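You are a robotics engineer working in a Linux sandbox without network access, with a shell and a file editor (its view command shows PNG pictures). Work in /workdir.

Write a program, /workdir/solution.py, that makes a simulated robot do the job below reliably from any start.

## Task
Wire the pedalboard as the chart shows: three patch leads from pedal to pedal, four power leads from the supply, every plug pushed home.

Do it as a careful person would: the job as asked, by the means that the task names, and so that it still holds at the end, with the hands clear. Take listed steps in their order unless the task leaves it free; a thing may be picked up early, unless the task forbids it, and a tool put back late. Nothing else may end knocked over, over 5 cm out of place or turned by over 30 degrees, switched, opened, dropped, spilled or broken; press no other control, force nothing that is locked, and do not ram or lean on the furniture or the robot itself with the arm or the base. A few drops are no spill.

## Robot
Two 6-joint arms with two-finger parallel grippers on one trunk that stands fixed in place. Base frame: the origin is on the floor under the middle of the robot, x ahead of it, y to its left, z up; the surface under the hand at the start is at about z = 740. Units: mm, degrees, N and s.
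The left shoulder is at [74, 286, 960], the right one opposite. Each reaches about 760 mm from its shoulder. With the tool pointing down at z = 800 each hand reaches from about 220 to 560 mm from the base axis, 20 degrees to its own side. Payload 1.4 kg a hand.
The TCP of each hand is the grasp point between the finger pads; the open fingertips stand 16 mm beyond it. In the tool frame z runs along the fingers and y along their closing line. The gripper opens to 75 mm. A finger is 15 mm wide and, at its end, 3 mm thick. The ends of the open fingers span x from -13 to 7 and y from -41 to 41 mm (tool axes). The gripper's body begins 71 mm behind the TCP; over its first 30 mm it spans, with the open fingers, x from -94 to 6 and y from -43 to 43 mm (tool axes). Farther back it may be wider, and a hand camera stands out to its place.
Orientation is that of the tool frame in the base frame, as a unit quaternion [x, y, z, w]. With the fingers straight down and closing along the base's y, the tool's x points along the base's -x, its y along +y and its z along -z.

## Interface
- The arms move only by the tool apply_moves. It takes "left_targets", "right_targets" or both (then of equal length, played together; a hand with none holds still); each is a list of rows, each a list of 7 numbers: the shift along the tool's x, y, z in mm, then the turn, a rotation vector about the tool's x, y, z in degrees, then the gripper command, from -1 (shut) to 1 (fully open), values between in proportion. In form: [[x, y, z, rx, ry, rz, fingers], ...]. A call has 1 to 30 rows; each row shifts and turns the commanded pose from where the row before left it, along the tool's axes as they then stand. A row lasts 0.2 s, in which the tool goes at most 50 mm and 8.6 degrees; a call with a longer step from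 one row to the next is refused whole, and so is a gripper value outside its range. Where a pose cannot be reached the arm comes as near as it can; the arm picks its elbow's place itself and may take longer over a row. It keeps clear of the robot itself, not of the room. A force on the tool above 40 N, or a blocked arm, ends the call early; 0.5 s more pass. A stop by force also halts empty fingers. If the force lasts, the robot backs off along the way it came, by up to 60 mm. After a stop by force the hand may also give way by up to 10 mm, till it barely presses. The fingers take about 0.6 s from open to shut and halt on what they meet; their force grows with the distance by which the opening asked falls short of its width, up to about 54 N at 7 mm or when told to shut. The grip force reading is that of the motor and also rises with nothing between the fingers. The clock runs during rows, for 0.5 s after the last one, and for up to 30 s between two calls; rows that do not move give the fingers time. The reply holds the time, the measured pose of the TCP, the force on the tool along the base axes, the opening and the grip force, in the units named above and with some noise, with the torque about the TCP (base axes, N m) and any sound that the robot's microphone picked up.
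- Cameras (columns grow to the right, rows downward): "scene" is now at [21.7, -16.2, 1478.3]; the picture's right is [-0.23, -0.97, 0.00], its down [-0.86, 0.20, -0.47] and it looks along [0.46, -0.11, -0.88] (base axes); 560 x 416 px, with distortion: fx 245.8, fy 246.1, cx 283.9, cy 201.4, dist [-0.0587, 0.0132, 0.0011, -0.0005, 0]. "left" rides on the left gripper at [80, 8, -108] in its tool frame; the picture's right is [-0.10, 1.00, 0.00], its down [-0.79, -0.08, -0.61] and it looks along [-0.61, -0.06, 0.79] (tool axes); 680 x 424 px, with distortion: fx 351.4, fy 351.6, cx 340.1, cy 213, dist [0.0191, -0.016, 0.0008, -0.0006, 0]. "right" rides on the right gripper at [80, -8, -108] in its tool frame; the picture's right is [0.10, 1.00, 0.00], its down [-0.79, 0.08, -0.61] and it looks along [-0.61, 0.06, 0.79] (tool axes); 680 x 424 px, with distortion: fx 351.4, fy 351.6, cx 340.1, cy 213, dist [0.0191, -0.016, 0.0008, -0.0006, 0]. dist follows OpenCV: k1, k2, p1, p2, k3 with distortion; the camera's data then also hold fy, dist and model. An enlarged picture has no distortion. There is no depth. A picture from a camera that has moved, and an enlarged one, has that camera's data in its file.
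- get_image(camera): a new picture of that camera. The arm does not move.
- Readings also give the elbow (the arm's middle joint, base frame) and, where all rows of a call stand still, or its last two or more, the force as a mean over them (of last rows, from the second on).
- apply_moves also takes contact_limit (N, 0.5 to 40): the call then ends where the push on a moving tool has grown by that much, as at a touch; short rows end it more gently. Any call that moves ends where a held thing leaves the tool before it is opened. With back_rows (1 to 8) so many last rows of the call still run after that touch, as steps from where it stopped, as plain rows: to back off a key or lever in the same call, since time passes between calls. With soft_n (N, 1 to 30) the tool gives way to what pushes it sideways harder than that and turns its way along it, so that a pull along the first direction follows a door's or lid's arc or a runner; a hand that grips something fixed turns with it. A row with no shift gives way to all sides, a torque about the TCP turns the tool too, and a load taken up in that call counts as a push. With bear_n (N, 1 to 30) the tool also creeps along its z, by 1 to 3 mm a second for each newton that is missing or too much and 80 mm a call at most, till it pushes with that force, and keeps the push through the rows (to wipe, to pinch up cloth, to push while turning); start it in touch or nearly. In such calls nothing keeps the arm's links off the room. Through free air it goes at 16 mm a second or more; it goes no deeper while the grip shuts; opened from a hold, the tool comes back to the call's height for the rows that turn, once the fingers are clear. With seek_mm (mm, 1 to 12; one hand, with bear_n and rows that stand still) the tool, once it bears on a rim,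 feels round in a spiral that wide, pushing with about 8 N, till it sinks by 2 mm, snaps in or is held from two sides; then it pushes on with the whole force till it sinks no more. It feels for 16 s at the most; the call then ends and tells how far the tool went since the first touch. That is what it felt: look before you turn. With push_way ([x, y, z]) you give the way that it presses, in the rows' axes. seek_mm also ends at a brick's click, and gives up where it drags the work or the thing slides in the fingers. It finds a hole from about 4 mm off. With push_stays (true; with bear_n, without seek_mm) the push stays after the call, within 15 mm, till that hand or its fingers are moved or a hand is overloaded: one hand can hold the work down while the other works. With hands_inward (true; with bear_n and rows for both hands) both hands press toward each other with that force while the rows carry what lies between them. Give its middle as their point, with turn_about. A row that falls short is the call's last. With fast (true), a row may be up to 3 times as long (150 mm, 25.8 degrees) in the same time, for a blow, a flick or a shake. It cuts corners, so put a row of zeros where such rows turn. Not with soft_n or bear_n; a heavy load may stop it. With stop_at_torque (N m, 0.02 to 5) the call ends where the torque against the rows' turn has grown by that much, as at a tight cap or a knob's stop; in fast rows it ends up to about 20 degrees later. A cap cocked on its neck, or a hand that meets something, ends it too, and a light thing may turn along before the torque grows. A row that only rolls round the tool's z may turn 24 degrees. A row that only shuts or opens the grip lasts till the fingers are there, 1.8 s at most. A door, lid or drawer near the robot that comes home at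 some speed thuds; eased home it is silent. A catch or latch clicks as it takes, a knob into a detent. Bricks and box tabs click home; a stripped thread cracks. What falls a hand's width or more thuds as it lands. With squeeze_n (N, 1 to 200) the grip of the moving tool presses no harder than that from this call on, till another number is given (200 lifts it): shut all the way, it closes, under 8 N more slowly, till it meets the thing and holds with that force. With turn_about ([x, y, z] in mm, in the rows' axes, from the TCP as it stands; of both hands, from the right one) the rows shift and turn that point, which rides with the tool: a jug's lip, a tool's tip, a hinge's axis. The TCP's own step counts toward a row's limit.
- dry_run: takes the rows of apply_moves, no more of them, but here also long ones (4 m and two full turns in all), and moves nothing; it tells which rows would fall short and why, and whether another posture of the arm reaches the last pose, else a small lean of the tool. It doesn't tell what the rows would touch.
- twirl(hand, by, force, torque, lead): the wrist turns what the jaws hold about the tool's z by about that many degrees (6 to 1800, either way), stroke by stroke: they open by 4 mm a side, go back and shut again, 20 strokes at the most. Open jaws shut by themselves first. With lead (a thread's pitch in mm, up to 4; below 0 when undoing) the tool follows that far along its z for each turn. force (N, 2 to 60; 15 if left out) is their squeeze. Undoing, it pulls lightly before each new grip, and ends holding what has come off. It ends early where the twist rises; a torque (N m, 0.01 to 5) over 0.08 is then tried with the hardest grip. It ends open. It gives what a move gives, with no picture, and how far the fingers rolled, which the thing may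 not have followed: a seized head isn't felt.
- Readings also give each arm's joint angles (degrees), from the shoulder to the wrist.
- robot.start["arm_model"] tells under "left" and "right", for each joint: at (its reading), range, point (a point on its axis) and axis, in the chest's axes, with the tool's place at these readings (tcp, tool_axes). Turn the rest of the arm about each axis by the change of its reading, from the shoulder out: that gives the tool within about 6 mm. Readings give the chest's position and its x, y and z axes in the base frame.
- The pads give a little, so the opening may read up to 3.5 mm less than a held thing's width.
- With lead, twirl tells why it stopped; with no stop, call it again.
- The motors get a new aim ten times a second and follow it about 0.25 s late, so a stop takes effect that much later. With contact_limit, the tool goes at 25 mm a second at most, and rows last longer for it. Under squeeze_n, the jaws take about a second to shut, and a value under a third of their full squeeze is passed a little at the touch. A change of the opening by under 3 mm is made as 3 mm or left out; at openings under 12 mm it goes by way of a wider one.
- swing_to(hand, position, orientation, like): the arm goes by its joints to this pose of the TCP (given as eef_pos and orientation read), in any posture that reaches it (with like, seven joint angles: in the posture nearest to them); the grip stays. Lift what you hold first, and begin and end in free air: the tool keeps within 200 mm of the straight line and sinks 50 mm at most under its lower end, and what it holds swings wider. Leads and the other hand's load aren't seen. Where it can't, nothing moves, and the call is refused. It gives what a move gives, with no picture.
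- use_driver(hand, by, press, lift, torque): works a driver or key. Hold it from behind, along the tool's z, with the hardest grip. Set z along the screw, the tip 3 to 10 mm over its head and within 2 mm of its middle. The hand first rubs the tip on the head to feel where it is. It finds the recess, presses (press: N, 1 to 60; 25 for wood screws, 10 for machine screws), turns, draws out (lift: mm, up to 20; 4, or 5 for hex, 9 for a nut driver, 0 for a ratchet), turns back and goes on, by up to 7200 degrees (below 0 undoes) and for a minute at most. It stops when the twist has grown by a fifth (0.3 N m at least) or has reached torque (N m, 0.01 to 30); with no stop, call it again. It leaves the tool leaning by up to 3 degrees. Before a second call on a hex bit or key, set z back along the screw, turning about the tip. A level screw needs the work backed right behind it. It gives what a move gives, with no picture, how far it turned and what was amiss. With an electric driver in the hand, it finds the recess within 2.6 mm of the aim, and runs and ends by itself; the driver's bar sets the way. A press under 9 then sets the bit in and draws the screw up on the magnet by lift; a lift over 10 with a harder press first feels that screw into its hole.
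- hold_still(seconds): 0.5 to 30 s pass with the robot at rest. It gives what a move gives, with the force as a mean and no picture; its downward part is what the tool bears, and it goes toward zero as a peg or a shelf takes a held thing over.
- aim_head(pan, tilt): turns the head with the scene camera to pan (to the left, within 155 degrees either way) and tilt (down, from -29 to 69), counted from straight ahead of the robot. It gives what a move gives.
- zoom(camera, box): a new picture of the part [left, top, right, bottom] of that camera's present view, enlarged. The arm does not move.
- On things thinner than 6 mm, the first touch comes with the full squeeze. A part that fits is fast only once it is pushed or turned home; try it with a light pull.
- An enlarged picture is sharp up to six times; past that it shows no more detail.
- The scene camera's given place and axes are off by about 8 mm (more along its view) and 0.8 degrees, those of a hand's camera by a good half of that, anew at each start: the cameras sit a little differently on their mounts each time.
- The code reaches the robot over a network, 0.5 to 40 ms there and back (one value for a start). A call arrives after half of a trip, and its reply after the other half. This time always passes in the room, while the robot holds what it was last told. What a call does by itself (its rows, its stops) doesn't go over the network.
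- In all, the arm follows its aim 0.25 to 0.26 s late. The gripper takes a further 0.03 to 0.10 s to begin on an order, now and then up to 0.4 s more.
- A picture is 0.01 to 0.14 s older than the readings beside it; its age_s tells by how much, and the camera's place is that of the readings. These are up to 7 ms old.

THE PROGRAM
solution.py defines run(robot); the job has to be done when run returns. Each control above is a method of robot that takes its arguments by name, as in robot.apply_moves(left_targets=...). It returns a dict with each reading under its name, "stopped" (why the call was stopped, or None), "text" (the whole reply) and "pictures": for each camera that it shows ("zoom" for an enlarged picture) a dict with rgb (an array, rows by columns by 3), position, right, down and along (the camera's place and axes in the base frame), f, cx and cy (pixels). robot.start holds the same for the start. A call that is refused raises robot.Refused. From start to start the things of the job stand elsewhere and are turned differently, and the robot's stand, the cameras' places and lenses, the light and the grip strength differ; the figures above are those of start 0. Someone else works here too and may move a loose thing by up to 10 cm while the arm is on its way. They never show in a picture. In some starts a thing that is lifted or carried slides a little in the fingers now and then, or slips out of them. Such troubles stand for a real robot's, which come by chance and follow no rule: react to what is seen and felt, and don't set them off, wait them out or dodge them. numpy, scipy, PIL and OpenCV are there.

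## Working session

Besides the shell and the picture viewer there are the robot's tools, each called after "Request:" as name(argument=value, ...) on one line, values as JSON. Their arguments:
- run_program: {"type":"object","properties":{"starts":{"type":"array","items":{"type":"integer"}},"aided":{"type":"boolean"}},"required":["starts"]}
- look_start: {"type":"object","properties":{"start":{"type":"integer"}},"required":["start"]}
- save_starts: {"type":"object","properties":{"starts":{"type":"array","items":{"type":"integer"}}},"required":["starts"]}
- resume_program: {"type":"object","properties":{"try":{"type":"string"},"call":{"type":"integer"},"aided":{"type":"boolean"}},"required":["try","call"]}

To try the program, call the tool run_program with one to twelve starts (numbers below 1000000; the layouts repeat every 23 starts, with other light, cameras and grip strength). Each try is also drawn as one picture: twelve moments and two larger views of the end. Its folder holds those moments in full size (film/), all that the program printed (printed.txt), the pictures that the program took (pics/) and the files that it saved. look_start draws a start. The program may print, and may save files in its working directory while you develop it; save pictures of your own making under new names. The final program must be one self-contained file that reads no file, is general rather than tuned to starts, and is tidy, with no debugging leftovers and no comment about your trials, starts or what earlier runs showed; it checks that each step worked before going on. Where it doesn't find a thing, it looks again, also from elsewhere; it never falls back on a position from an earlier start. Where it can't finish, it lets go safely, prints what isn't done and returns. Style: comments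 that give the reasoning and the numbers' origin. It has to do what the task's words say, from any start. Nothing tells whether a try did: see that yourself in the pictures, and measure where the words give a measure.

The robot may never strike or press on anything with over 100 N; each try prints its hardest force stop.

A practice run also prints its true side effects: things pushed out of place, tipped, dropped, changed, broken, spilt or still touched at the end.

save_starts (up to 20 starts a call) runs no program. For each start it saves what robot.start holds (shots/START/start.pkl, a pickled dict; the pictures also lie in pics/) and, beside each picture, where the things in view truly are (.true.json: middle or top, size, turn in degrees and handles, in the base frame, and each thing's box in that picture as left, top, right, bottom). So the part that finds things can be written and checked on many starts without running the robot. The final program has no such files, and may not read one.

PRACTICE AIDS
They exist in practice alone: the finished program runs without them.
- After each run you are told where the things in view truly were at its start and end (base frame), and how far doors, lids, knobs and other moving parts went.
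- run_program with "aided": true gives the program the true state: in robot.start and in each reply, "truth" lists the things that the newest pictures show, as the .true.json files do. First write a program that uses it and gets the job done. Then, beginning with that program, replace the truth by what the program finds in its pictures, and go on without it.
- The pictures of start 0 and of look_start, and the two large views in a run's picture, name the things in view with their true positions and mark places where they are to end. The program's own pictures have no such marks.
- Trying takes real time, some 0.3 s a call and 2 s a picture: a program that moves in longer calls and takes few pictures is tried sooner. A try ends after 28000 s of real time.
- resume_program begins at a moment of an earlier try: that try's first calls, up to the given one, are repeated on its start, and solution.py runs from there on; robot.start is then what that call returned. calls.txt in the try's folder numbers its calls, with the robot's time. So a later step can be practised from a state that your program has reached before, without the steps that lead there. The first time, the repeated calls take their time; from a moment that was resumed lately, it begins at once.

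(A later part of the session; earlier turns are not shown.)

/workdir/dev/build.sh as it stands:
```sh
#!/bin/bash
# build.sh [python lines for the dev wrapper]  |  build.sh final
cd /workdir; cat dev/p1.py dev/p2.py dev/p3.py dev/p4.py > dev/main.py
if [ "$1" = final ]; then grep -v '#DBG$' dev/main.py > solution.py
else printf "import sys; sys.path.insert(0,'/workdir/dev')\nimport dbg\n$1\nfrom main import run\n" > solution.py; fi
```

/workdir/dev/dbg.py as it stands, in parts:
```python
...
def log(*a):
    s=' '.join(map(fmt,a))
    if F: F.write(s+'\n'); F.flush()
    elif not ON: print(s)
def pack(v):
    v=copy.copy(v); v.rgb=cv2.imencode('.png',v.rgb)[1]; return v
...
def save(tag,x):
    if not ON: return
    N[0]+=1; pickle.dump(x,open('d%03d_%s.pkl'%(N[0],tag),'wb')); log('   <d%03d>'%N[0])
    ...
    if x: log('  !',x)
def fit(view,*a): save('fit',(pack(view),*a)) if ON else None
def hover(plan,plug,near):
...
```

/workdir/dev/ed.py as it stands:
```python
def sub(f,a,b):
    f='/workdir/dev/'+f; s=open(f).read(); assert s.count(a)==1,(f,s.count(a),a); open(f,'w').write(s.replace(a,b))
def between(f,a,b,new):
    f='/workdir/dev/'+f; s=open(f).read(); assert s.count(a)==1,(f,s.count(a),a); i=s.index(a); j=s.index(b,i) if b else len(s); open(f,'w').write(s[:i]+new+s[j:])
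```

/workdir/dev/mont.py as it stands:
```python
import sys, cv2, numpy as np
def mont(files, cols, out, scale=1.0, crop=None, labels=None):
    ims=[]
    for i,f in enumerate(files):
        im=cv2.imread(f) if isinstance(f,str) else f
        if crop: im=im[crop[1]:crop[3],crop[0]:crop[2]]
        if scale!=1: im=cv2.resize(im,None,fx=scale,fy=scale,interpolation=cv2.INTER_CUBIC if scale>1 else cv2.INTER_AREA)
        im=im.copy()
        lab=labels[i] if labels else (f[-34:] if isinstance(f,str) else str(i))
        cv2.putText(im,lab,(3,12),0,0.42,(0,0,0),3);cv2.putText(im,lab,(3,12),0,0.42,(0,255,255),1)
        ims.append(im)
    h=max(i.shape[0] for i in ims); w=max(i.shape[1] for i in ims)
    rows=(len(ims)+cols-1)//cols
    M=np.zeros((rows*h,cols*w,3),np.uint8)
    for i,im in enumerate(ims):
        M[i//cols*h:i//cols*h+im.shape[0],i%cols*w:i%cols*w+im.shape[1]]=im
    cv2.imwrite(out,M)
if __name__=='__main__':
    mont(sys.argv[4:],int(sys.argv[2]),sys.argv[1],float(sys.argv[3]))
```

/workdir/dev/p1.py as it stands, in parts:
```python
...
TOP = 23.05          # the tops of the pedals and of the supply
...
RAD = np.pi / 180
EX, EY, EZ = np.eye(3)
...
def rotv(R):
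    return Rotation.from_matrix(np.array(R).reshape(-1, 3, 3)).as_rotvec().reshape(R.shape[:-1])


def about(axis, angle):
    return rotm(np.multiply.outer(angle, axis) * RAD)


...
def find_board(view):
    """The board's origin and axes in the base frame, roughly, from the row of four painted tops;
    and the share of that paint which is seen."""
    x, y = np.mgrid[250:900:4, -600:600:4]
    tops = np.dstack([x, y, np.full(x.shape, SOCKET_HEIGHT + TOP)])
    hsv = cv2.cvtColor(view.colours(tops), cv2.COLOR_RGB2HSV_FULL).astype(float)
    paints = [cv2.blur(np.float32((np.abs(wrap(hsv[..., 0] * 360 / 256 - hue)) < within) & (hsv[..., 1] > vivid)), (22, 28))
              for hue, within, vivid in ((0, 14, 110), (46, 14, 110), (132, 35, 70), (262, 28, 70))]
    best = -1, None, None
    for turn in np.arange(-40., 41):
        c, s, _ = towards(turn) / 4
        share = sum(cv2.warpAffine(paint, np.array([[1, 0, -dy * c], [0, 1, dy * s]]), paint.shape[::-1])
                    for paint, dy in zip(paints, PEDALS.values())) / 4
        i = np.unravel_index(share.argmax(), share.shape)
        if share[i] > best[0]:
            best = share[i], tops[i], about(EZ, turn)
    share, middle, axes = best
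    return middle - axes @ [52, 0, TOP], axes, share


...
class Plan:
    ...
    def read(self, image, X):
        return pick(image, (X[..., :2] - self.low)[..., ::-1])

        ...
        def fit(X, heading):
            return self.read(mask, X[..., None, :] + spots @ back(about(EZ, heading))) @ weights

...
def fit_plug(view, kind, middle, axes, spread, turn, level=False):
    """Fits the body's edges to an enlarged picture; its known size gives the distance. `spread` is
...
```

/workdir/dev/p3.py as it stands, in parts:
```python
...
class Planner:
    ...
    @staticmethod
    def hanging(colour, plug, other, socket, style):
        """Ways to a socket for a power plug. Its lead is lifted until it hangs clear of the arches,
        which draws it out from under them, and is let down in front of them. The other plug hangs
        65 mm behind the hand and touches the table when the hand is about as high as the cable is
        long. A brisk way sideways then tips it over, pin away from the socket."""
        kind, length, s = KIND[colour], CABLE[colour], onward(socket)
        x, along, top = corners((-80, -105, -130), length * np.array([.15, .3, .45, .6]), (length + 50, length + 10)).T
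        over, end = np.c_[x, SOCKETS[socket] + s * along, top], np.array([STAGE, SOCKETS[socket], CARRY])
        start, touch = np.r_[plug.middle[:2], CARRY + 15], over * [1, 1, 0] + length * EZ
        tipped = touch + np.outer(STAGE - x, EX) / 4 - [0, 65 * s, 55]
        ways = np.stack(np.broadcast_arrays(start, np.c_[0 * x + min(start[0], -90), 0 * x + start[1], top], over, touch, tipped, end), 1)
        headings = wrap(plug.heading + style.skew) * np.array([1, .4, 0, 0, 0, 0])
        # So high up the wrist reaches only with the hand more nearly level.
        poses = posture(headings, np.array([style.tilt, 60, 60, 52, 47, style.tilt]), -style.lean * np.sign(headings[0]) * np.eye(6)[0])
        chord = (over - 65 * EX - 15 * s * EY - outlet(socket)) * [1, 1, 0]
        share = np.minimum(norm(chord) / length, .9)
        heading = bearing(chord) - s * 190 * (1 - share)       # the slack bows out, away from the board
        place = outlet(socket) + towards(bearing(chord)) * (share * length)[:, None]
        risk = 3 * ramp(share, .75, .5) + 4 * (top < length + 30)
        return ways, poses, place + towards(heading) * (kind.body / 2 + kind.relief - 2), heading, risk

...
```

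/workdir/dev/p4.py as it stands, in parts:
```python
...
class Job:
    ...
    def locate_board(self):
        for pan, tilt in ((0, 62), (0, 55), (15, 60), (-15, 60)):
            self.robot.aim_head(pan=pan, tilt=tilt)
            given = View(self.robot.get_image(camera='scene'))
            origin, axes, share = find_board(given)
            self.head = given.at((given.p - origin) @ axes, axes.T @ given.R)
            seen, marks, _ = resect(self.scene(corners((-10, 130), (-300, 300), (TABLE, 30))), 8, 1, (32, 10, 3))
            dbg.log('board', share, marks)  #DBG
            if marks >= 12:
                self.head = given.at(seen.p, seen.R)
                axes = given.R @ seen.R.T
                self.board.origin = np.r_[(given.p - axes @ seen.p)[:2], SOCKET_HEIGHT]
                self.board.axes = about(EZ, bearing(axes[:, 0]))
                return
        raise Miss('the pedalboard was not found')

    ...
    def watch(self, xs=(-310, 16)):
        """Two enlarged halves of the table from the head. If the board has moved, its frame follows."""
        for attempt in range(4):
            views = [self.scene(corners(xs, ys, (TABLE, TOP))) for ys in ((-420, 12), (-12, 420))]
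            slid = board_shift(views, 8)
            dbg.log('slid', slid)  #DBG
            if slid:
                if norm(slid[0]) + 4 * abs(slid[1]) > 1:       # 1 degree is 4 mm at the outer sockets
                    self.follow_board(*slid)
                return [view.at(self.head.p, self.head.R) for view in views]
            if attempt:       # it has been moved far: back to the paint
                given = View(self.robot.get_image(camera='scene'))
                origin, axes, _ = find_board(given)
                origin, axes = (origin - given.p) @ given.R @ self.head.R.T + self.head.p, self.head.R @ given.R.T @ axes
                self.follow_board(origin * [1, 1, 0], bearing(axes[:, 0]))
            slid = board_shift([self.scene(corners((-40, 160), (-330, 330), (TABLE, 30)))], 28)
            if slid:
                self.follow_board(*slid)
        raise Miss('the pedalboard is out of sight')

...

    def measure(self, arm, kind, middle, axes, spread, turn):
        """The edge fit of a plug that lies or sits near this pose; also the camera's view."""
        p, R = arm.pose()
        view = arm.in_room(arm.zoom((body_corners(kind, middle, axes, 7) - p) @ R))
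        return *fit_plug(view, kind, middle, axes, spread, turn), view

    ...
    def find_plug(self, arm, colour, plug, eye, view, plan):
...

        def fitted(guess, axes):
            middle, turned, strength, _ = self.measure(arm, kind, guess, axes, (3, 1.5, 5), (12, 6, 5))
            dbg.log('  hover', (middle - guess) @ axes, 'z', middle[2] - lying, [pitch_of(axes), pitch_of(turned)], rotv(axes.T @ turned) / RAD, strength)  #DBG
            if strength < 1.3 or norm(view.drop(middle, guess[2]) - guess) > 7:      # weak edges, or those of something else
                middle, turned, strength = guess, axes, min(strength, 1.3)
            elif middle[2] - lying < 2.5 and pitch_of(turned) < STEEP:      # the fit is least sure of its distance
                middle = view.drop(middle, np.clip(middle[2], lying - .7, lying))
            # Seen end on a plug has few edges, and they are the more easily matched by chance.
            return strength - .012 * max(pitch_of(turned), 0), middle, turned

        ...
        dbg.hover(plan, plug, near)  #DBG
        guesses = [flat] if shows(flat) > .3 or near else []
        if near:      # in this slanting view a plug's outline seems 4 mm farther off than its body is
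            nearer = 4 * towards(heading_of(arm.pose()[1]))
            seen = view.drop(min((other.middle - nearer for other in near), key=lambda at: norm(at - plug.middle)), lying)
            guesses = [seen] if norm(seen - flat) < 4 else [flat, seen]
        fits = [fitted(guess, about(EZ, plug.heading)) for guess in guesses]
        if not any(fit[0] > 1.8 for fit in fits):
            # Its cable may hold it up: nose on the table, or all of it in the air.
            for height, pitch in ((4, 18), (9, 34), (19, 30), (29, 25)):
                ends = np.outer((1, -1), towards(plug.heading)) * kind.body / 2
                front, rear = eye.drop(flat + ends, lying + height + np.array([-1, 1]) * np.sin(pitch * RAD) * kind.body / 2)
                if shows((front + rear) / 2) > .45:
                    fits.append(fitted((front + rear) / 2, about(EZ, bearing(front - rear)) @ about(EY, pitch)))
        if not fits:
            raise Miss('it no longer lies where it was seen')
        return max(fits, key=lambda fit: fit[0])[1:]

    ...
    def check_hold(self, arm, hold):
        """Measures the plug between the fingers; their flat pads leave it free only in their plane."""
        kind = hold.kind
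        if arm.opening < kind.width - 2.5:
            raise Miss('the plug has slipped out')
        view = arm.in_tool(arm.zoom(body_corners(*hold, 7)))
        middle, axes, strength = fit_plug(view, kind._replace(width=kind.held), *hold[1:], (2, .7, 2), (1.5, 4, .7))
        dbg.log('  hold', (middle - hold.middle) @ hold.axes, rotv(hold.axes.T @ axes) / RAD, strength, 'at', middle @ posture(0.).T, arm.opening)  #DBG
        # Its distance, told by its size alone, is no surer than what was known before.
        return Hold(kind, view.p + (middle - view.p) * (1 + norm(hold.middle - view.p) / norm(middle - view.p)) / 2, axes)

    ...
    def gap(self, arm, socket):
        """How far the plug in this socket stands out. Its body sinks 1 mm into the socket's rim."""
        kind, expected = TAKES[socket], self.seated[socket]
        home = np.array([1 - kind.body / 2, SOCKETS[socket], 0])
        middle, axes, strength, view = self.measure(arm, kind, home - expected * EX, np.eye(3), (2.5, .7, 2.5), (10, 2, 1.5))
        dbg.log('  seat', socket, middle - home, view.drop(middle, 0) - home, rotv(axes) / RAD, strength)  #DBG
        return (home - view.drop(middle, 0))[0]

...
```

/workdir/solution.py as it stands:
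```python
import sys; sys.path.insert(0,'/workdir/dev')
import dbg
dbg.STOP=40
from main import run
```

```bash
cd /workdir/dev; python - <<'E'
from ed import *
sub('p4.py','''    def measure(self, arm, kind, middle, axes, spread, turn):''','''    def measure(self, arm, kind, middle, axes, *doubts):''')
sub('p4.py','''fit_plug(view, kind, middle, axes, spread, turn), view''','''fit_plug(view, kind, middle, axes, *doubts), view''')
sub('p4.py','''        def fitted(guess, axes):
            middle, turned, strength, _ = self.measure(arm, kind, guess, axes, (3, 1.5, 5), (12, 6, 5))
''','''        def fitted(guess, axes, level=False):
            doubts = ((3, 1.5, .8), (12, 3, 5)) if level else ((3, 1.5, 5), (12, 6, 5))
            middle, turned, strength, _ = self.measure(arm, kind, guess, axes, *doubts, level)
''')
sub('p4.py','''            # Its cable may hold it up: nose on the table, or all of it in the air.
''','''            # The free fit may have taken the relief for more body, and so the plug for a nearer one.
            fits += [fitted(guess, about(EZ, plug.heading), level=True) for guess in guesses]
            # Or its cable may hold it up: nose on the table, or all of it in the air.
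''')
E
./build.sh final; cat > lint.py <<'E'
import ast,sys,collections,builtins
src=open('/workdir/solution.py').read(); T=ast.parse(src)
names=collections.Counter(n.id for n in ast.walk(T) if isinstance(n,ast.Name) and isinstance(n.ctx,ast.Load))
attrs=collections.Counter(n.attr for n in ast.walk(T) if isinstance(n,ast.Attribute) and isinstance(n.ctx,ast.Load))
for n in ast.walk(T):
    if isinstance(n,(ast.FunctionDef,ast.ClassDef)) and not names[n.name] and not attrs[n.name] and not n.name.startswith('__'): print('unused def',n.name)
    if isinstance(n,ast.Attribute) and isinstance(n.ctx,ast.Store) and not attrs[n.attr]: print('unused attr',n.attr,n.lineno)
    if isinstance(n,ast.FunctionDef):
        ld={x.id for x in ast.walk(n) if isinstance(x,ast.Name) and isinstance(x.ctx,ast.Load)}
        for x in ast.walk(n):
            if isinstance(x,ast.Name) and isinstance(x.ctx,ast.Store) and x.id not in ld and x.id!='_': print('unused local',n.name,x.id,x.lineno)
            if isinstance(x,ast.arg) and x.arg not in ld and x.arg!='self': print('unused arg',n.name,x.arg,x.lineno)
for n in T.body+[m for c in T.body if isinstance(c,ast.ClassDef) for m in c.body]:
    if isinstance(n,ast.Assign):
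        for x in ast.walk(n):
            if isinstance(x,ast.Name) and isinstance(x.ctx,ast.Store) and not names[x.id] and not attrs[x.id]: print('unused global',x.id)
stored={x.id for x in ast.walk(T) if isinstance(x,ast.Name) and isinstance(x.ctx,ast.Store)}|{x.arg for x in ast.walk(T) if isinstance(x,ast.arg)}|{x.name for x in ast.walk(T) if isinstance(x,(ast.FunctionDef,ast.ClassDef,ast.ExceptHandler))}|{(a.asname or a.name) for x in ast.walk(T) if isinstance(x,(ast.Import,ast.ImportFrom)) for a in x.names}
print('undefined',[n for n in names if n not in stored and not hasattr(builtins,n)])
print(len(src.split('\n')),'lines; longest',max(map(len,src.split('\n'))),'; over 140:',sum(len(l)>140 for l in src.split('\n')))
E
python lint.py; grep -n 'dbg\|DBG' ../solution.py; cd ..; python -c "import solution; print('ok')"
```

```text
unused def run
unused arg hanging other 1051
unused local locate_board share 1368
unused local check_hold strength 1574
unused local gap axes 1649
unused local gap strength 1649
undefined []
1811 lines; longest 149 ; over 140: 4
ok
```

```bash
cd /workdir/dev; python - <<'E'
from ed import *
sub('dbg.py',"def fit(view,*a): save('fit',(pack(view),*a)) if ON else None","LAST=[None,None]\ndef fit(view,*a):\n    LAST[:]=a[-2:]\n    if ON: save('fit',(pack(view),*a))")
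sub('p1.py','''    """The board's origin and axes in the base frame, roughly, from the row of four painted tops;
    and the share of that paint which is seen."""''','''    """The board's origin and axes in the base frame, roughly, from the row of four painted tops."""''')
sub('p1.py','''    share, middle, axes = best
    return middle - axes @ [52, 0, TOP], axes, share''','''    _, middle, axes = best
    return middle - axes @ [52, 0, TOP], axes''')
sub('p4.py','origin, axes, share = find_board(given)','origin, axes = find_board(given)')
sub('p4.py',"dbg.log('board', share, marks)","dbg.log('board', marks)")
sub('p4.py','origin, axes, _ = find_board(given)','origin, axes = find_board(given)')
sub('p4.py','middle, axes, strength = fit_plug(view, kind._replace','middle, axes, _ = fit_plug(view, kind._replace')
sub('p4.py',"/ RAD, strength, 'at',","/ RAD, dbg.LAST[1], 'at',")
sub('p4.py','middle, axes, strength, view = self.measure(arm, kind, home','middle, _, _, view = self.measure(arm, kind, home')
sub('p4.py',"rotv(axes) / RAD, strength)  #DBG","rotv(dbg.LAST[0]) / RAD, dbg.LAST[1])  #DBG")
sub('p3.py','def hanging(colour, plug, other, socket, style):','def hanging(colour, plug, _, socket, style):')
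E
sed -i "s/x.arg!='self'/x.arg not in ('self','_')/" lint.py; ./build.sh final; python lint.py; awk 'length>135 {print FILENAME":"FNR": "length}' ../solution.py; cp ../solution.py final_050.py
```

```text
unused def run
undefined []
1810 lines; longest 149 ; over 140: 4
../solution.py:733: 136
../solution.py:946: 143
../solution.py:1043: 149
../solution.py:1060: 138
../solution.py:1063: 136
../solution.py:1090: 136
../solution.py:1113: 147
../solution.py:1453: 141
../solution.py:1486: 138
```

Request:
run_program(starts=[115,116,118,119,120,121,122,125,126,128,135,137])

```text
start 115: the program ran to its end; ended at 1107 s after 747 calls; force stops 0; side effects: none; picture: runs/050_start115/film.png
truly, at the start (base frame, mm): orange patch lead middle [298.0, 83.0, 743.0]; orange patch plug middle [319.0, 184.0, 746.0], turned -54.0 degrees; orange patch plug middle [281.0, -19.0, 747.0], turned 136.0 degrees; orange patch lead middle [313.0, -253.0, 743.0]; orange patch plug middle [321.0, -151.0, 746.0], turned -164.0 degrees; orange patch plug middle [305.0, -356.0, 746.0], turned -164.0 degrees; blue patch lead middle [276.0, 11.0, 743.0]; blue patch plug middle [274.0, 193.0, 746.0], turned 168.0 degrees; blue patch plug middle [278.0, -166.0, 746.0], turned -165.0 degrees; black power lead middle [356.0, 87.0, 742.0]; black power plug middle [372.0, 238.0, 745.0], turned -176.0 degrees; black power plug middle [340.0, -64.0, 745.0], turned -176.0 degrees; white power lead middle [441.0, -301.0, 742.0]; white power plug middle [442.0, -192.0, 745.0], turned -167.0 degrees; white power plug middle [440.0, -410.0, 745.0], turned -169.0 degrees; white power lead middle [459.0, 19.0, 742.0]
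truly, at the end (base frame, mm): orange patch lead middle [435.0, 78.0, 775.0]; orange patch plug middle [498.0, 97.0, 781.0], turned 83.0 degrees; orange patch plug middle [501.0, 52.0, 781.0], turned -88.0 degrees; orange patch lead middle [454.0, -300.0, 774.0]; orange patch plug middle [517.0, -283.0, 781.0], turned -85.0 degrees; orange patch plug middle [518.0, -327.0, 781.0], turned 115.0 degrees; blue patch lead middle [423.0, -113.0, 765.0]; blue patch plug middle [504.0, -9.0, 781.0], turned -63.0 degrees; blue patch plug middle [514.0, -221.0, 781.0], turned -169.0 degrees; black power lead middle [429.0, 34.0, 770.0]; black power plug middle [498.0, -70.0, 781.0], turned 87.0 degrees; black power plug middle [490.0, 127.0, 781.0], turned -177.0 degrees; white power lead middle [444.0, -36.0, 776.0]; white power plug middle [494.0, 21.0, 781.0], turned -82.0 degrees; white power plug middle [501.0, -100.0, 781.0], turned -92.0 degrees; white power lead middle [452.0, -188.0, 775.0]
All seven leads are in.

start 116: the program ran to its end; ended at 1080 s after 718 calls; force stops 0; side effects: none; picture: runs/050_start116/film.png
truly, at the start (base frame, mm): orange patch lead middle [296.0, 222.0, 743.0]; orange patch plug middle [299.0, 325.0, 746.0], turned -161.0 degrees; orange patch plug middle [292.0, 119.0, 746.0], turned -161.0 degrees; orange patch lead middle [312.0, -94.0, 743.0]; orange patch plug middle [326.0, 8.0, 746.0], turned -167.0 degrees; orange patch plug middle [299.0, -197.0, 746.0], turned -167.0 degrees; blue patch lead middle [229.0, -35.0, 743.0]; blue patch plug middle [231.0, 144.0, 746.0], turned -163.0 degrees; blue patch plug middle [227.0, -215.0, 746.0], turned -162.0 degrees; black power lead middle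 [373.0, 163.0, 742.0]; black power plug middle [381.0, 314.0, 745.0], turned -173.0 degrees; black power plug middle [369.0, 10.0, 745.0], turned -172.0 degrees; white power lead middle [362.0, -176.0, 742.0]; white power plug middle [352.0, -68.0, 745.0], turned -161.0 degrees; white power plug middle [373.0, -285.0, 745.0], turned -163.0 degrees; white power lead middle [409.0, 225.0, 742.0]
truly, at the end (base frame, mm): orange patch lead middle [396.0, 194.0, 775.0]; orange patch plug middle [458.0, 216.0, 781.0], turned 80.0 degrees; orange patch plug middle [462.0, 171.0, 781.0], turned -88.0 degrees; orange patch lead middle [432.0, -182.0, 774.0]; orange patch plug middle [498.0, -207.0, 781.0], turned -51.0 degrees; orange patch plug middle [494.0, -163.0, 781.0], turned 98.0 degrees; blue patch lead middle [393.0, 6.0, 766.0]; blue patch plug middle [467.0, 110.0, 781.0], turned -74.0 degrees; blue patch plug middle [488.0, -101.0, 781.0], turned -97.0 degrees; black power lead middle [392.0, 150.0, 772.0]; black power plug middle [448.0, 245.0, 781.0], turned -165.0 degrees; black power plug middle [466.0, 48.0, 781.0], turned -87.0 degrees; white power lead middle [425.0, -72.0, 775.0]; white power plug middle [484.0, -133.0, 781.0], turned 12.0 degrees; white power plug middle [472.0, -11.0, 781.0], turned 96.0 degrees; white power lead middle [411.0, 78.0, 781.0]
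All seven leads are in.

start 118: the program ran to its end; ended at 1022 s after 680 calls; force stops 1, the hardest at 40 N; side effects: none; picture: runs/050_start118/film.png
truly, at the start (base frame, mm): orange patch lead middle [318.0, 218.0, 745.0]; orange patch plug middle [312.0, 321.0, 747.0], turned -89.0 degrees; orange patch plug middle [322.0, 115.0, 747.0], turned -89.0 degrees; orange patch lead middle [297.0, -98.0, 743.0]; orange patch plug middle [295.0, 5.0, 746.0], turned -158.0 degrees; orange patch plug middle [299.0, -201.0, 746.0], turned -158.0 degrees; blue patch lead middle [235.0, 26.0, 743.0]; blue patch plug middle [229.0, 206.0, 746.0], turned -160.0 degrees; blue patch plug middle [241.0, -154.0, 746.0], turned -159.0 degrees; black power lead middle [313.0, 224.0, 742.0]; black power plug middle [275.0, 368.0, 745.0], turned -156.0 degrees; black power plug middle [357.0, 81.0, 745.0], turned -39.0 degrees; white power lead middle [368.0, -111.0, 742.0]; white power plug middle [352.0, -3.0, 745.0], turned -158.0 degrees; white power plug middle [385.0, -219.0, 745.0], turned -160.0 degrees; white power lead middle [364.0, 284.0, 742.0]
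truly, at the end (base frame, mm): orange patch lead middle [438.0, 245.0, 776.0]; orange patch plug middle [503.0, 255.0, 781.0], turned 71.0 degrees; orange patch plug middle [499.0, 211.0, 781.0], turned -98.0 degrees; orange patch lead middle [402.0, -131.0, 774.0]; orange patch plug middle [466.0, -123.0, 781.0], turned 29.0 degrees; orange patch plug middle [462.0, -167.0, 781.0], turned 97.0 degrees; blue patch lead middle [400.0, 62.0, 767.0]; blue patch plug middle [493.0, 149.0, 781.0], turned -16.0 degrees; blue patch plug middle [472.0, -61.0, 781.0], turned 156.0 degrees; black power lead middle [424.0, 200.0, 772.0]; black power plug middle [480.0, 90.0, 781.0], turned 93.0 degrees; black power plug middle [498.0, 286.0, 781.0], turned 85.0 degrees; white power lead middle [416.0, -20.0, 774.0]; white power plug middle [462.0, -91.0, 781.0], turned 59.0 degrees; white power plug middle [474.0, 30.0, 781.0], turned 85.0 degrees; white power lead middle [431.0, 131.0, 779.0]
All seven leads are in.

start 119: the program ran to its end; ended at 1033 s after 689 calls; force stops 0; side effects: none; picture: runs/050_start119/film.png
truly, at the start (base frame, mm): orange patch lead middle [277.0, 165.0, 743.0]; orange patch plug middle [282.0, 268.0, 746.0], turned -162.0 degrees; orange patch plug middle [272.0, 62.0, 746.0], turned -162.0 degrees; orange patch lead middle [314.0, -151.0, 743.0]; orange patch plug middle [308.0, -48.0, 746.0], turned -156.0 degrees; orange patch plug middle [320.0, -254.0, 746.0], turned -156.0 degrees; blue patch lead middle [253.0, -1.0, 743.0]; blue patch plug middle [238.0, 178.0, 746.0], turned -157.0 degrees; blue patch plug middle [267.0, -180.0, 746.0], turned -157.0 degrees; black power lead middle [354.0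, 119.0, 742.0]; black power plug middle [340.0, 270.0, 745.0], turned -165.0 degrees; black power plug middle [368.0, -32.0, 745.0], turned -163.0 degrees; white power lead middle [405.0, -226.0, 743.0]; white power plug middle [448.0, -126.0, 746.0], turned -114.0 degrees; white power plug middle [361.0, -326.0, 745.0], turned 172.0 degrees; white power lead middle [392.0, 129.0, 744.0]
truly, at the end (base frame, mm): orange patch lead middle [429.0, 184.0, 775.0]; orange patch plug middle [493.0, 202.0, 781.0], turned 79.0 degrees; orange patch plug middle [495.0, 158.0, 781.0], turned -92.0 degrees; orange patch lead middle [447.0, -196.0, 773.0]; orange patch plug middle [510.0, -177.0, 781.0], turned 86.0 degrees; orange patch plug middle [512.0, -221.0, 781.0], turned 111.0 degrees; blue patch lead middle [418.0, -4.0, 766.0]; blue patch plug middle [497.0, 96.0, 781.0], turned -73.0 degrees; blue patch plug middle [507.0, -115.0, 781.0], turned -158.0 degrees; black power lead middle [424.0, 140.0, 773.0]; black power plug middle [484.0, 233.0, 781.0], turned -126.0 degrees; black power plug middle [491.0, 35.0, 782.0], turned -79.0 degrees; white power lead middle [445.0, -83.0, 776.0]; white power plug middle [496.0, -25.0, 781.0], turned -87.0 degrees; white power plug middle [502.0, -147.0, 781.0], turned -126.0 degrees; white power lead middle [439.0, 70.0, 779.0]
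All seven leads are in.

start 120: the program ran to its end; ended at 1171 s after 760 calls; force stops 0; side effects: none; picture: runs/050_start120/film.png
truly, at the start (base frame, mm): orange patch lead middle [316.0, 221.0, 743.0]; orange patch plug middle [313.0, 324.0, 746.0], turned -157.0 degrees; orange patch plug middle [320.0, 118.0, 746.0], turned -157.0 degrees; orange patch lead middle [305.0, -167.0, 743.0]; orange patch plug middle [314.0, -64.0, 746.0], turned -164.0 degrees; orange patch plug middle [297.0, -270.0, 746.0], turned -164.0 degrees; blue patch lead middle [265.0, -20.0, 743.0]; blue patch plug middle [271.0, 160.0, 746.0], turned -164.0 degrees; blue patch plug middle [260.0, -199.0, 746.0], turned -163.0 degrees; black power lead middle [395.0, 71.0, 742.0]; black power plug middle [355.0, 218.0, 745.0], turned -155.0 degrees; black power plug middle [435.0, -76.0, 745.0], turned -155.0 degrees; white power lead middle [409.0, -201.0, 743.0]; white power plug middle [359.0, -106.0, 745.0], turned 17.0 degrees; white power plug middle [457.0, -296.0, 745.0], turned -136.0 degrees; white power lead middle [438.0, 231.0, 742.0]
truly, at the end (base frame, mm): orange patch lead middle [458.0, 236.0, 776.0]; orange patch plug middle [523.0, 249.0, 781.0], turned 68.0 degrees; orange patch plug middle [521.0, 205.0, 781.0], turned -110.0 degrees; orange patch lead middle [439.0, -141.0, 774.0]; orange patch plug middle [503.0, -130.0, 781.0], turned -71.0 degrees; orange patch plug middle [501.0, -174.0, 781.0], turned 104.0 degrees; blue patch lead middle [429.0, 52.0, 767.0]; blue patch plug middle [518.0, 143.0, 781.0], turned -77.0 degrees; blue patch plug middle [507.0, -68.0, 781.0], turned 104.0 degrees; black power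 lead middle [449.0, 194.0, 773.0]; black power plug middle [518.0, 280.0, 781.0], turned -50.0 degrees; black power plug middle [507.0, 83.0, 780.0], turned -174.0 degrees; white power lead middle [449.0, -29.0, 774.0]; white power plug middle [498.0, -99.0, 781.0], turned 67.0 degrees; white power plug middle [504.0, 23.0, 781.0], turned 88.0 degrees; white power lead middle [457.0, 120.0, 781.0]
All seven leads are in.

start 121: the program ran to its end; ended at 976 s after 670 calls; force stops 3, the hardest at 40 N; side effects: none; picture: runs/050_start121/film.png
truly, at the start (base frame, mm): orange patch lead middle [299.0, 124.0, 743.0]; orange patch plug middle [293.0, 227.0, 746.0], turned -156.0 degrees; orange patch plug middle [305.0, 21.0, 746.0], turned -156.0 degrees; orange patch lead middle [294.0, -198.0, 743.0]; orange patch plug middle [297.0, -95.0, 746.0], turned -161.0 degrees; orange patch plug middle [291.0, -301.0, 746.0], turned -161.0 degrees; blue patch lead middle [247.0, -37.0, 743.0]; blue patch plug middle [241.0, 143.0, 746.0], turned -160.0 degrees; blue patch plug middle [253.0, -216.0, 746.0], turned -159.0 degrees; black power lead middle [350.0, 106.0, 742.0]; black power plug middle [349.0, 258.0, 745.0], turned -170.0 degrees; black power plug middle [350.0, -46.0, 745.0], turned -170.0 degrees; white power lead middle [332.0, -218.0, 742.0]; white power plug middle [328.0, -109.0, 745.0], turned -165.0 degrees; white power plug middle [337.0, -327.0, 745.0], turned -166.0 degrees; white power lead middle [434.0, 175.0, 742.0]
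truly, at the end (base frame, mm): orange patch lead middle [403.0, 183.0, 775.0]; orange patch plug middle [465.0, 206.0, 781.0], turned 75.0 degrees; orange patch plug middle [470.0, 162.0, 781.0], turned -88.0 degrees; orange patch lead middle [442.0, -193.0, 774.0]; orange patch plug middle [504.0, -172.0, 781.0], turned -82.0 degrees; orange patch plug middle [509.0, -216.0, 781.0], turned 111.0 degrees; blue patch lead middle [402.0, -4.0, 767.0]; blue patch plug middle [476.0, 100.0, 781.0], turned -67.0 degrees; blue patch plug middle [498.0, -110.0, 781.0], turned -154.0 degrees; black power lead middle [400.0, 140.0, 772.0]; black power plug middle [455.0, 236.0, 781.0], turned -35.0 degrees; black power plug middle [475.0, 39.0, 781.0], turned -94.0 degrees; white power lead middle [434.0, -81.0, 774.0]; white power plug middle [494.0, -142.0, 781.0], turned 43.0 degrees; white power plug middle [481.0, -21.0, 781.0], turned 96.0 degrees; white power lead middle [419.0, 72.0, 778.0]
All seven leads are in.

start 122: the program ran to its end; ended at 1176 s after 786 calls; force stops 1, the hardest at 40 N; side effects: none; picture: runs/050_start122/film.png
truly, at the start (base frame, mm): orange patch lead middle [301.0, 280.0, 743.0]; orange patch plug middle [318.0, 382.0, 746.0], turned -84.0 degrees; orange patch plug middle [283.0, 179.0, 747.0], turned 134.0 degrees; orange patch lead middle [332.0, -20.0, 743.0]; orange patch plug middle [332.0, 83.0, 746.0], turned -160.0 degrees; orange patch plug middle [332.0, -123.0, 746.0], turned -160.0 degrees; blue patch lead middle [262.0, 191.0, 743.0]; blue patch plug middle [246.0, 370.0, 746.0], turned -159.0 degrees; blue patch plug middle [277.0, 12.0, 746.0], turned -157.0 degrees; black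 power lead middle [436.0, 126.0, 742.0]; black power plug middle [447.0, 278.0, 745.0], turned -174.0 degrees; black power plug middle [425.0, -25.0, 745.0], turned -174.0 degrees; white power lead middle [326.0, -98.0, 744.0]; white power plug middle [363.0, 4.0, 745.0], turned -176.0 degrees; white power plug middle [297.0, -204.0, 745.0], turned -179.0 degrees; white power lead middle [396.0, 276.0, 742.0]
truly, at the end (base frame, mm): orange patch lead middle [417.0, -66.0, 774.0]; orange patch plug middle [482.0, -56.0, 781.0], turned -88.0 degrees; orange patch plug middle [479.0, -100.0, 781.0], turned 95.0 degrees; orange patch lead middle [444.0, 311.0, 770.0]; orange patch plug middle [507.0, 323.0, 781.0], turned 79.0 degrees; orange patch plug middle [504.0, 279.0, 781.0], turned 88.0 degrees; blue patch lead middle [410.0, 127.0, 768.0]; blue patch plug middle [500.0, 217.0, 781.0], turned -70.0 degrees; blue patch plug middle [486.0, 6.0, 781.0], turned 111.0 degrees; black power lead middle [431.0, 268.0, 773.0]; black power plug middle [502.0, 354.0, 781.0], turned 16.0 degrees; black power plug middle [489.0, 157.0, 781.0], turned -97.0 degrees; white power lead middle [428.0, 44.0, 777.0]; white power plug middle [477.0, -25.0, 781.0], turned -84.0 degrees; white power plug middle [485.0, 97.0, 781.0], turned 86.0 degrees; white power lead middle [438.0, 197.0, 776.0]
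Once more, for a finger came down on something
Once more, for out of the right arm's reach
Once more, for out of the right arm's reach
All seven leads are in.

start 125: the program ran to its end; ended at 1117 s after 730 calls; force stops 0; side effects: none; picture: runs/050_start125/film.png
truly, at the start (base frame, mm): orange patch lead middle [315.0, 180.0, 745.0]; orange patch plug middle [317.0, 283.0, 746.0], turned -11.0 degrees; orange patch plug middle [314.0, 77.0, 747.0], turned -133.0 degrees; orange patch lead middle [277.0, -186.0, 749.0]; orange patch plug middle [244.0, -89.0, 746.0], turned -141.0 degrees; orange patch plug middle [310.0, -284.0, 746.0], turned -65.0 degrees; blue patch lead middle [272.0, -11.0, 743.0]; blue patch plug middle [271.0, 169.0, 746.0], turned -162.0 degrees; blue patch plug middle [273.0, -191.0, 746.0], turned -152.0 degrees; black power lead middle [331.0, 101.0, 742.0]; black power plug middle [348.0, 252.0, 745.0], turned -47.0 degrees; black power plug middle [313.0, -50.0, 745.0], turned -175.0 degrees; white power lead middle [338.0, -251.0, 742.0]; white power plug middle [333.0, -142.0, 745.0], turned -164.0 degrees; white power plug middle [343.0, -359.0, 745.0], turned -166.0 degrees; white power lead middle [370.0, 133.0, 742.0]
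truly, at the end (base frame, mm): orange patch lead middle [427.0, 161.0, 775.0]; orange patch plug middle [493.0, 172.0, 781.0], turned 65.0 degrees; orange patch plug middle [489.0, 128.0, 781.0], turned -98.0 degrees; orange patch lead middle [395.0, -214.0, 783.0]; orange patch plug middle [459.0, -207.0, 781.0], turned -96.0 degrees; orange patch plug middle [455.0, -251.0, 781.0], turned -103.0 degrees; blue patch lead middle [391.0, -23.0, 767.0]; blue patch plug middle [483.0, 66.0, 781.0], turned -69.0 degrees; blue patch plug middle [465.0, -145.0, 781.0], turned 120.0 degrees; black power lead middle [415.0, 120.0, 772.0]; black power plug middle [488.0, 203.0, 781.0], turned -64.0 degrees; black power plug middle [469.0, 6.0, 781.0], turned -98.0 degrees; white power lead middle [408.0, -104.0, 774.0]; white power plug middle [455.0, -175.0, 781.0], turned -83.0 degrees; white power plug middle [465.0, -54.0, 781.0], turned 86.0 degrees; white power lead middle [422.0, 46.0, 780.0]
All seven leads are in.

start 126: the program ran to its end; ended at 1125 s after 740 calls; force stops 0; side effects: none; picture: runs/050_start126/film.png
truly, at the start (base frame, mm): orange patch lead middle [364.0, 171.0, 745.0]; orange patch plug middle [336.0, 270.0, 746.0], turned 8.0 degrees; orange patch plug middle [394.0, 72.0, 747.0], turned -123.0 degrees; orange patch lead middle [360.0, -116.0, 743.0]; orange patch plug middle [352.0, -14.0, 746.0], turned -155.0 degrees; orange patch plug middle [367.0, -219.0, 746.0], turned -155.0 degrees; blue patch lead middle [294.0, -38.0, 743.0]; blue patch plug middle [295.0, 141.0, 746.0], turned -162.0 degrees; blue patch plug middle [293.0, -218.0, 746.0], turned -162.0 degrees; black power lead middle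 [395.0, 96.0, 742.0]; black power plug middle [403.0, 247.0, 745.0], turned -173.0 degrees; black power plug middle [386.0, -56.0, 745.0], turned -175.0 degrees; white power lead middle [402.0, -240.0, 742.0]; white power plug middle [411.0, -131.0, 745.0], turned -172.0 degrees; white power plug middle [393.0, -348.0, 745.0], turned -173.0 degrees; white power lead middle [491.0, 179.0, 742.0]
truly, at the end (base frame, mm): orange patch lead middle [441.0, 107.0, 775.0]; orange patch plug middle [501.0, 129.0, 781.0], turned -81.0 degrees; orange patch plug middle [508.0, 85.0, 781.0], turned 115.0 degrees; orange patch lead middle [500.0, -270.0, 775.0]; orange patch plug middle [560.0, -247.0, 781.0], turned -77.0 degrees; orange patch plug middle [567.0, -291.0, 781.0], turned 108.0 degrees; blue patch lead middle [450.0, -84.0, 766.0]; blue patch plug middle [518.0, 24.0, 781.0], turned -71.0 degrees; blue patch plug middle [551.0, -186.0, 781.0], turned 150.0 degrees; black power lead middle [440.0, 59.0, 771.0]; black power plug middle [489.0, 158.0, 781.0], turned 28.0 degrees; black power plug middle [520.0, -38.0, 781.0], turned -80.0 degrees; white power lead middle [486.0, -160.0, 775.0]; white power plug middle [548.0, -217.0, 781.0], turned 60.0 degrees; white power plug middle [529.0, -97.0, 781.0], turned 99.0 degrees; white power lead middle [464.0, -9.0, 783.0]
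Once more, for the fingers closed at 0.0 mm, not on the plug alone
All seven leads are in.

start 128: the program ran to its end; ended at 1081 s after 724 calls; force stops 0; side effects: none; picture: runs/050_start128/film.png
truly, at the start (base frame, mm): orange patch lead middle [285.0, 314.0, 743.0]; orange patch plug middle [265.0, 416.0, 746.0], turned -148.0 degrees; orange patch plug middle [304.0, 213.0, 746.0], turned -149.0 degrees; orange patch lead middle [297.0, -72.0, 743.0]; orange patch plug middle [317.0, 29.0, 746.0], turned -170.0 degrees; orange patch plug middle [277.0, -173.0, 746.0], turned -171.0 degrees; blue patch lead middle [264.0, 119.0, 743.0]; blue patch plug middle [261.0, 298.0, 746.0], turned -161.0 degrees; blue patch plug middle [268.0, -61.0, 746.0], turned -160.0 degrees; black power lead middle [393.0, 193.0, 745.0]; black power plug middle [363.0, 341.0, 745.0], turned -119.0 degrees; black power plug middle [444.0, 48.0, 745.0], turned -167.0 degrees; white power lead middle [371.0, -77.0, 742.0]; white power plug middle [377.0, 31.0, 745.0], turned -170.0 degrees; white power plug middle [365.0, -186.0, 745.0], turned -172.0 degrees; white power lead middle [425.0, 310.0, 742.0]
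truly, at the end (base frame, mm): orange patch lead middle [408.0, -65.0, 774.0]; orange patch plug middle [472.0, -51.0, 781.0], turned 71.0 degrees; orange patch plug middle [472.0, -96.0, 781.0], turned 104.0 degrees; orange patch lead middle [409.0, 312.0, 776.0]; orange patch plug middle [474.0, 329.0, 781.0], turned 70.0 degrees; orange patch plug middle [474.0, 284.0, 781.0], turned -91.0 degrees; blue patch lead middle [390.0, 127.0, 765.0]; blue patch plug middle [474.0, 222.0, 781.0], turned -62.0 degrees; blue patch plug middle [472.0, 10.0, 781.0], turned 116.0 degrees; black power lead middle [402.0, 270.0, 772.0]; black power plug middle [466.0, 161.0, 781.0], turned 88.0 degrees; black power plug middle [467.0, 359.0, 781.0], turned 151.0 degrees; white power lead middle [413.0, 47.0, 776.0]; white power plug middle [466.0, 101.0, 781.0], turned -91.0 degrees; white power plug middle [465.0, -21.0, 781.0], turned 6.0 degrees; white power lead middle [416.0, 203.0, 777.0]
All seven leads are in.

start 135: the program ran to its end; ended at 1044 s after 698 calls; force stops 0; side effects: none; picture: runs/050_start135/film.png
truly, at the start (base frame, mm): orange patch lead middle [300.0, 186.0, 743.0]; orange patch plug middle [312.0, 288.0, 746.0], turned -166.0 degrees; orange patch plug middle [287.0, 84.0, 746.0], turned -166.0 degrees; orange patch lead middle [298.0, -113.0, 743.0]; orange patch plug middle [298.0, -10.0, 746.0], turned -159.0 degrees; orange patch plug middle [298.0, -216.0, 746.0], turned -159.0 degrees; blue patch lead middle [270.0, 72.0, 743.0]; blue patch plug middle [276.0, 251.0, 746.0], turned -164.0 degrees; blue patch plug middle [265.0, -108.0, 746.0], turned -163.0 degrees; black power lead middle [358.0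, 169.0, 742.0]; black power plug middle [362.0, 321.0, 745.0], turned -172.0 degrees; black power plug middle [353.0, 17.0, 745.0], turned -171.0 degrees; white power lead middle [347.0, -159.0, 742.0]; white power plug middle [365.0, -51.0, 745.0], turned -176.0 degrees; white power plug middle [330.0, -266.0, 745.0], turned -177.0 degrees; white power lead middle [430.0, 212.0, 742.0]
truly, at the end (base frame, mm): orange patch lead middle [443.0, 215.0, 775.0]; orange patch plug middle [507.0, 231.0, 781.0], turned 70.0 degrees; orange patch plug middle [507.0, 186.0, 781.0], turned -91.0 degrees; orange patch lead middle [438.0, -164.0, 775.0]; orange patch plug middle [503.0, -149.0, 781.0], turned 80.0 degrees; orange patch plug middle [502.0, -194.0, 781.0], turned 98.0 degrees; blue patch lead middle [422.0, 31.0, 765.0]; blue patch plug middle [506.0, 124.0, 781.0], turned -49.0 degrees; blue patch plug middle [503.0, -87.0, 781.0], turned 134.0 degrees; black power lead middle [434.0, 172.0, 772.0]; black power plug middle [500.0, 261.0, 781.0], turned -32.0 degrees; black power plug middle [497.0, 64.0, 781.0], turned -91.0 degrees; white power lead middle [447.0, -53.0, 771.0]; white power plug middle [496.0, -119.0, 781.0], turned 26.0 degrees; white power plug middle [497.0, 3.0, 781.0], turned 91.0 degrees; white power lead middle [446.0, 102.0, 778.0]
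All seven leads are in.

start 137: the program ran to its end; ended at 1215 s after 822 calls; force stops 2, the hardest at 40 N; side effects: none; picture: runs/050_start137/film.png
truly, at the start (base frame, mm): orange patch lead middle [304.0, 227.0, 743.0]; orange patch plug middle [309.0, 330.0, 746.0], turned -162.0 degrees; orange patch plug middle [300.0, 124.0, 746.0], turned -162.0 degrees; orange patch lead middle [310.0, -64.0, 743.0]; orange patch plug middle [312.0, 39.0, 746.0], turned -160.0 degrees; orange patch plug middle [308.0, -167.0, 746.0], turned -160.0 degrees; blue patch lead middle [248.0, 115.0, 743.0]; blue patch plug middle [245.0, 295.0, 746.0], turned -161.0 degrees; blue patch plug middle [250.0, -65.0, 746.0], turned -160.0 degrees; black power lead middle [385.0, 94.0, 745.0]; black power plug middle [383.0, 245.0, 745.0], turned -169.0 degrees; black power plug middle [412.0, -58.0, 745.0], turned -173.0 degrees; white power lead middle [330.0, -151.0, 742.0]; white power plug middle [338.0, -42.0, 745.0], turned -171.0 degrees; white power plug middle [322.0, -259.0, 745.0], turned -173.0 degrees; white power lead middle [398.0, 213.0, 742.0]
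truly, at the end (base frame, mm): orange patch lead middle [439.0, 257.0, 776.0]; orange patch plug middle [505.0, 267.0, 781.0], turned 68.0 degrees; orange patch plug middle [500.0, 223.0, 781.0], turned -96.0 degrees; orange patch lead middle [399.0, -118.0, 774.0]; orange patch plug middle [464.0, -111.0, 781.0], turned -94.0 degrees; orange patch plug middle [459.0, -155.0, 781.0], turned 101.0 degrees; blue patch lead middle [413.0, 81.0, 777.0]; blue patch plug middle [493.0, 161.0, 781.0], turned -75.0 degrees; blue patch plug middle [471.0, -49.0, 781.0], turned 177.0 degrees; black power lead middle [426.0, 215.0, 777.0]; black power plug middle [480.0, 101.0, 781.0], turned 66.0 degrees; black power plug middle [501.0, 298.0, 781.0], turned 85.0 degrees; white power lead middle [418.0, -5.0, 774.0]; white power plug middle [460.0, -80.0, 781.0], turned 66.0 degrees; white power plug middle [473.0, 42.0, 781.0], turned 84.0 degrees; white power lead middle [430.0, 135.0, 781.0]
Once more, for stopped in row 1 (left hand): the force on the tool passed its limit at 40 N (the readings are from after the stop); the commanded pose is now the measured one
All seven leads are in.
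```

```bash
cd /workdir/dev; ls ../runs/050_start115 | head; python - <<'E'
import cv2,glob,numpy as np
from mont import mont
ims=[];labs=[]
for d in sorted(glob.glob('/workdir/runs/050_start*')):
    f=sorted(glob.glob(d+'/film/*.png'))[-1]; im=cv2.imread(f)
    hsv=cv2.cvtColor(im,cv2.COLOR_BGR2HSV); 
    m=((hsv[...,0]>100)&(hsv[...,0]<118)&(hsv[...,1]>150)&(hsv[...,2]>90)).astype(np.uint8); m[:int(im.shape[0]*.27)]=0; m[:,int(im.shape[1]*.8):]=0
    ys,xs=np.nonzero(m); cx,cy=int(np.median(xs)),int(np.median(ys))
    ims.append(cv2.resize(im[max(cy-65,0):cy+35,max(cx-125,0):cx+125],None,fx=2.4,fy=2.4,interpolation=cv2.INTER_CUBIC)); labs.append(d[-12:])
print(im.shape)
mont(ims,3,'m1.png',labels=labs)
E
```

```text
calls.txt
film
film.png
pics
printed.txt
solution.py
(400, 640, 3)
```

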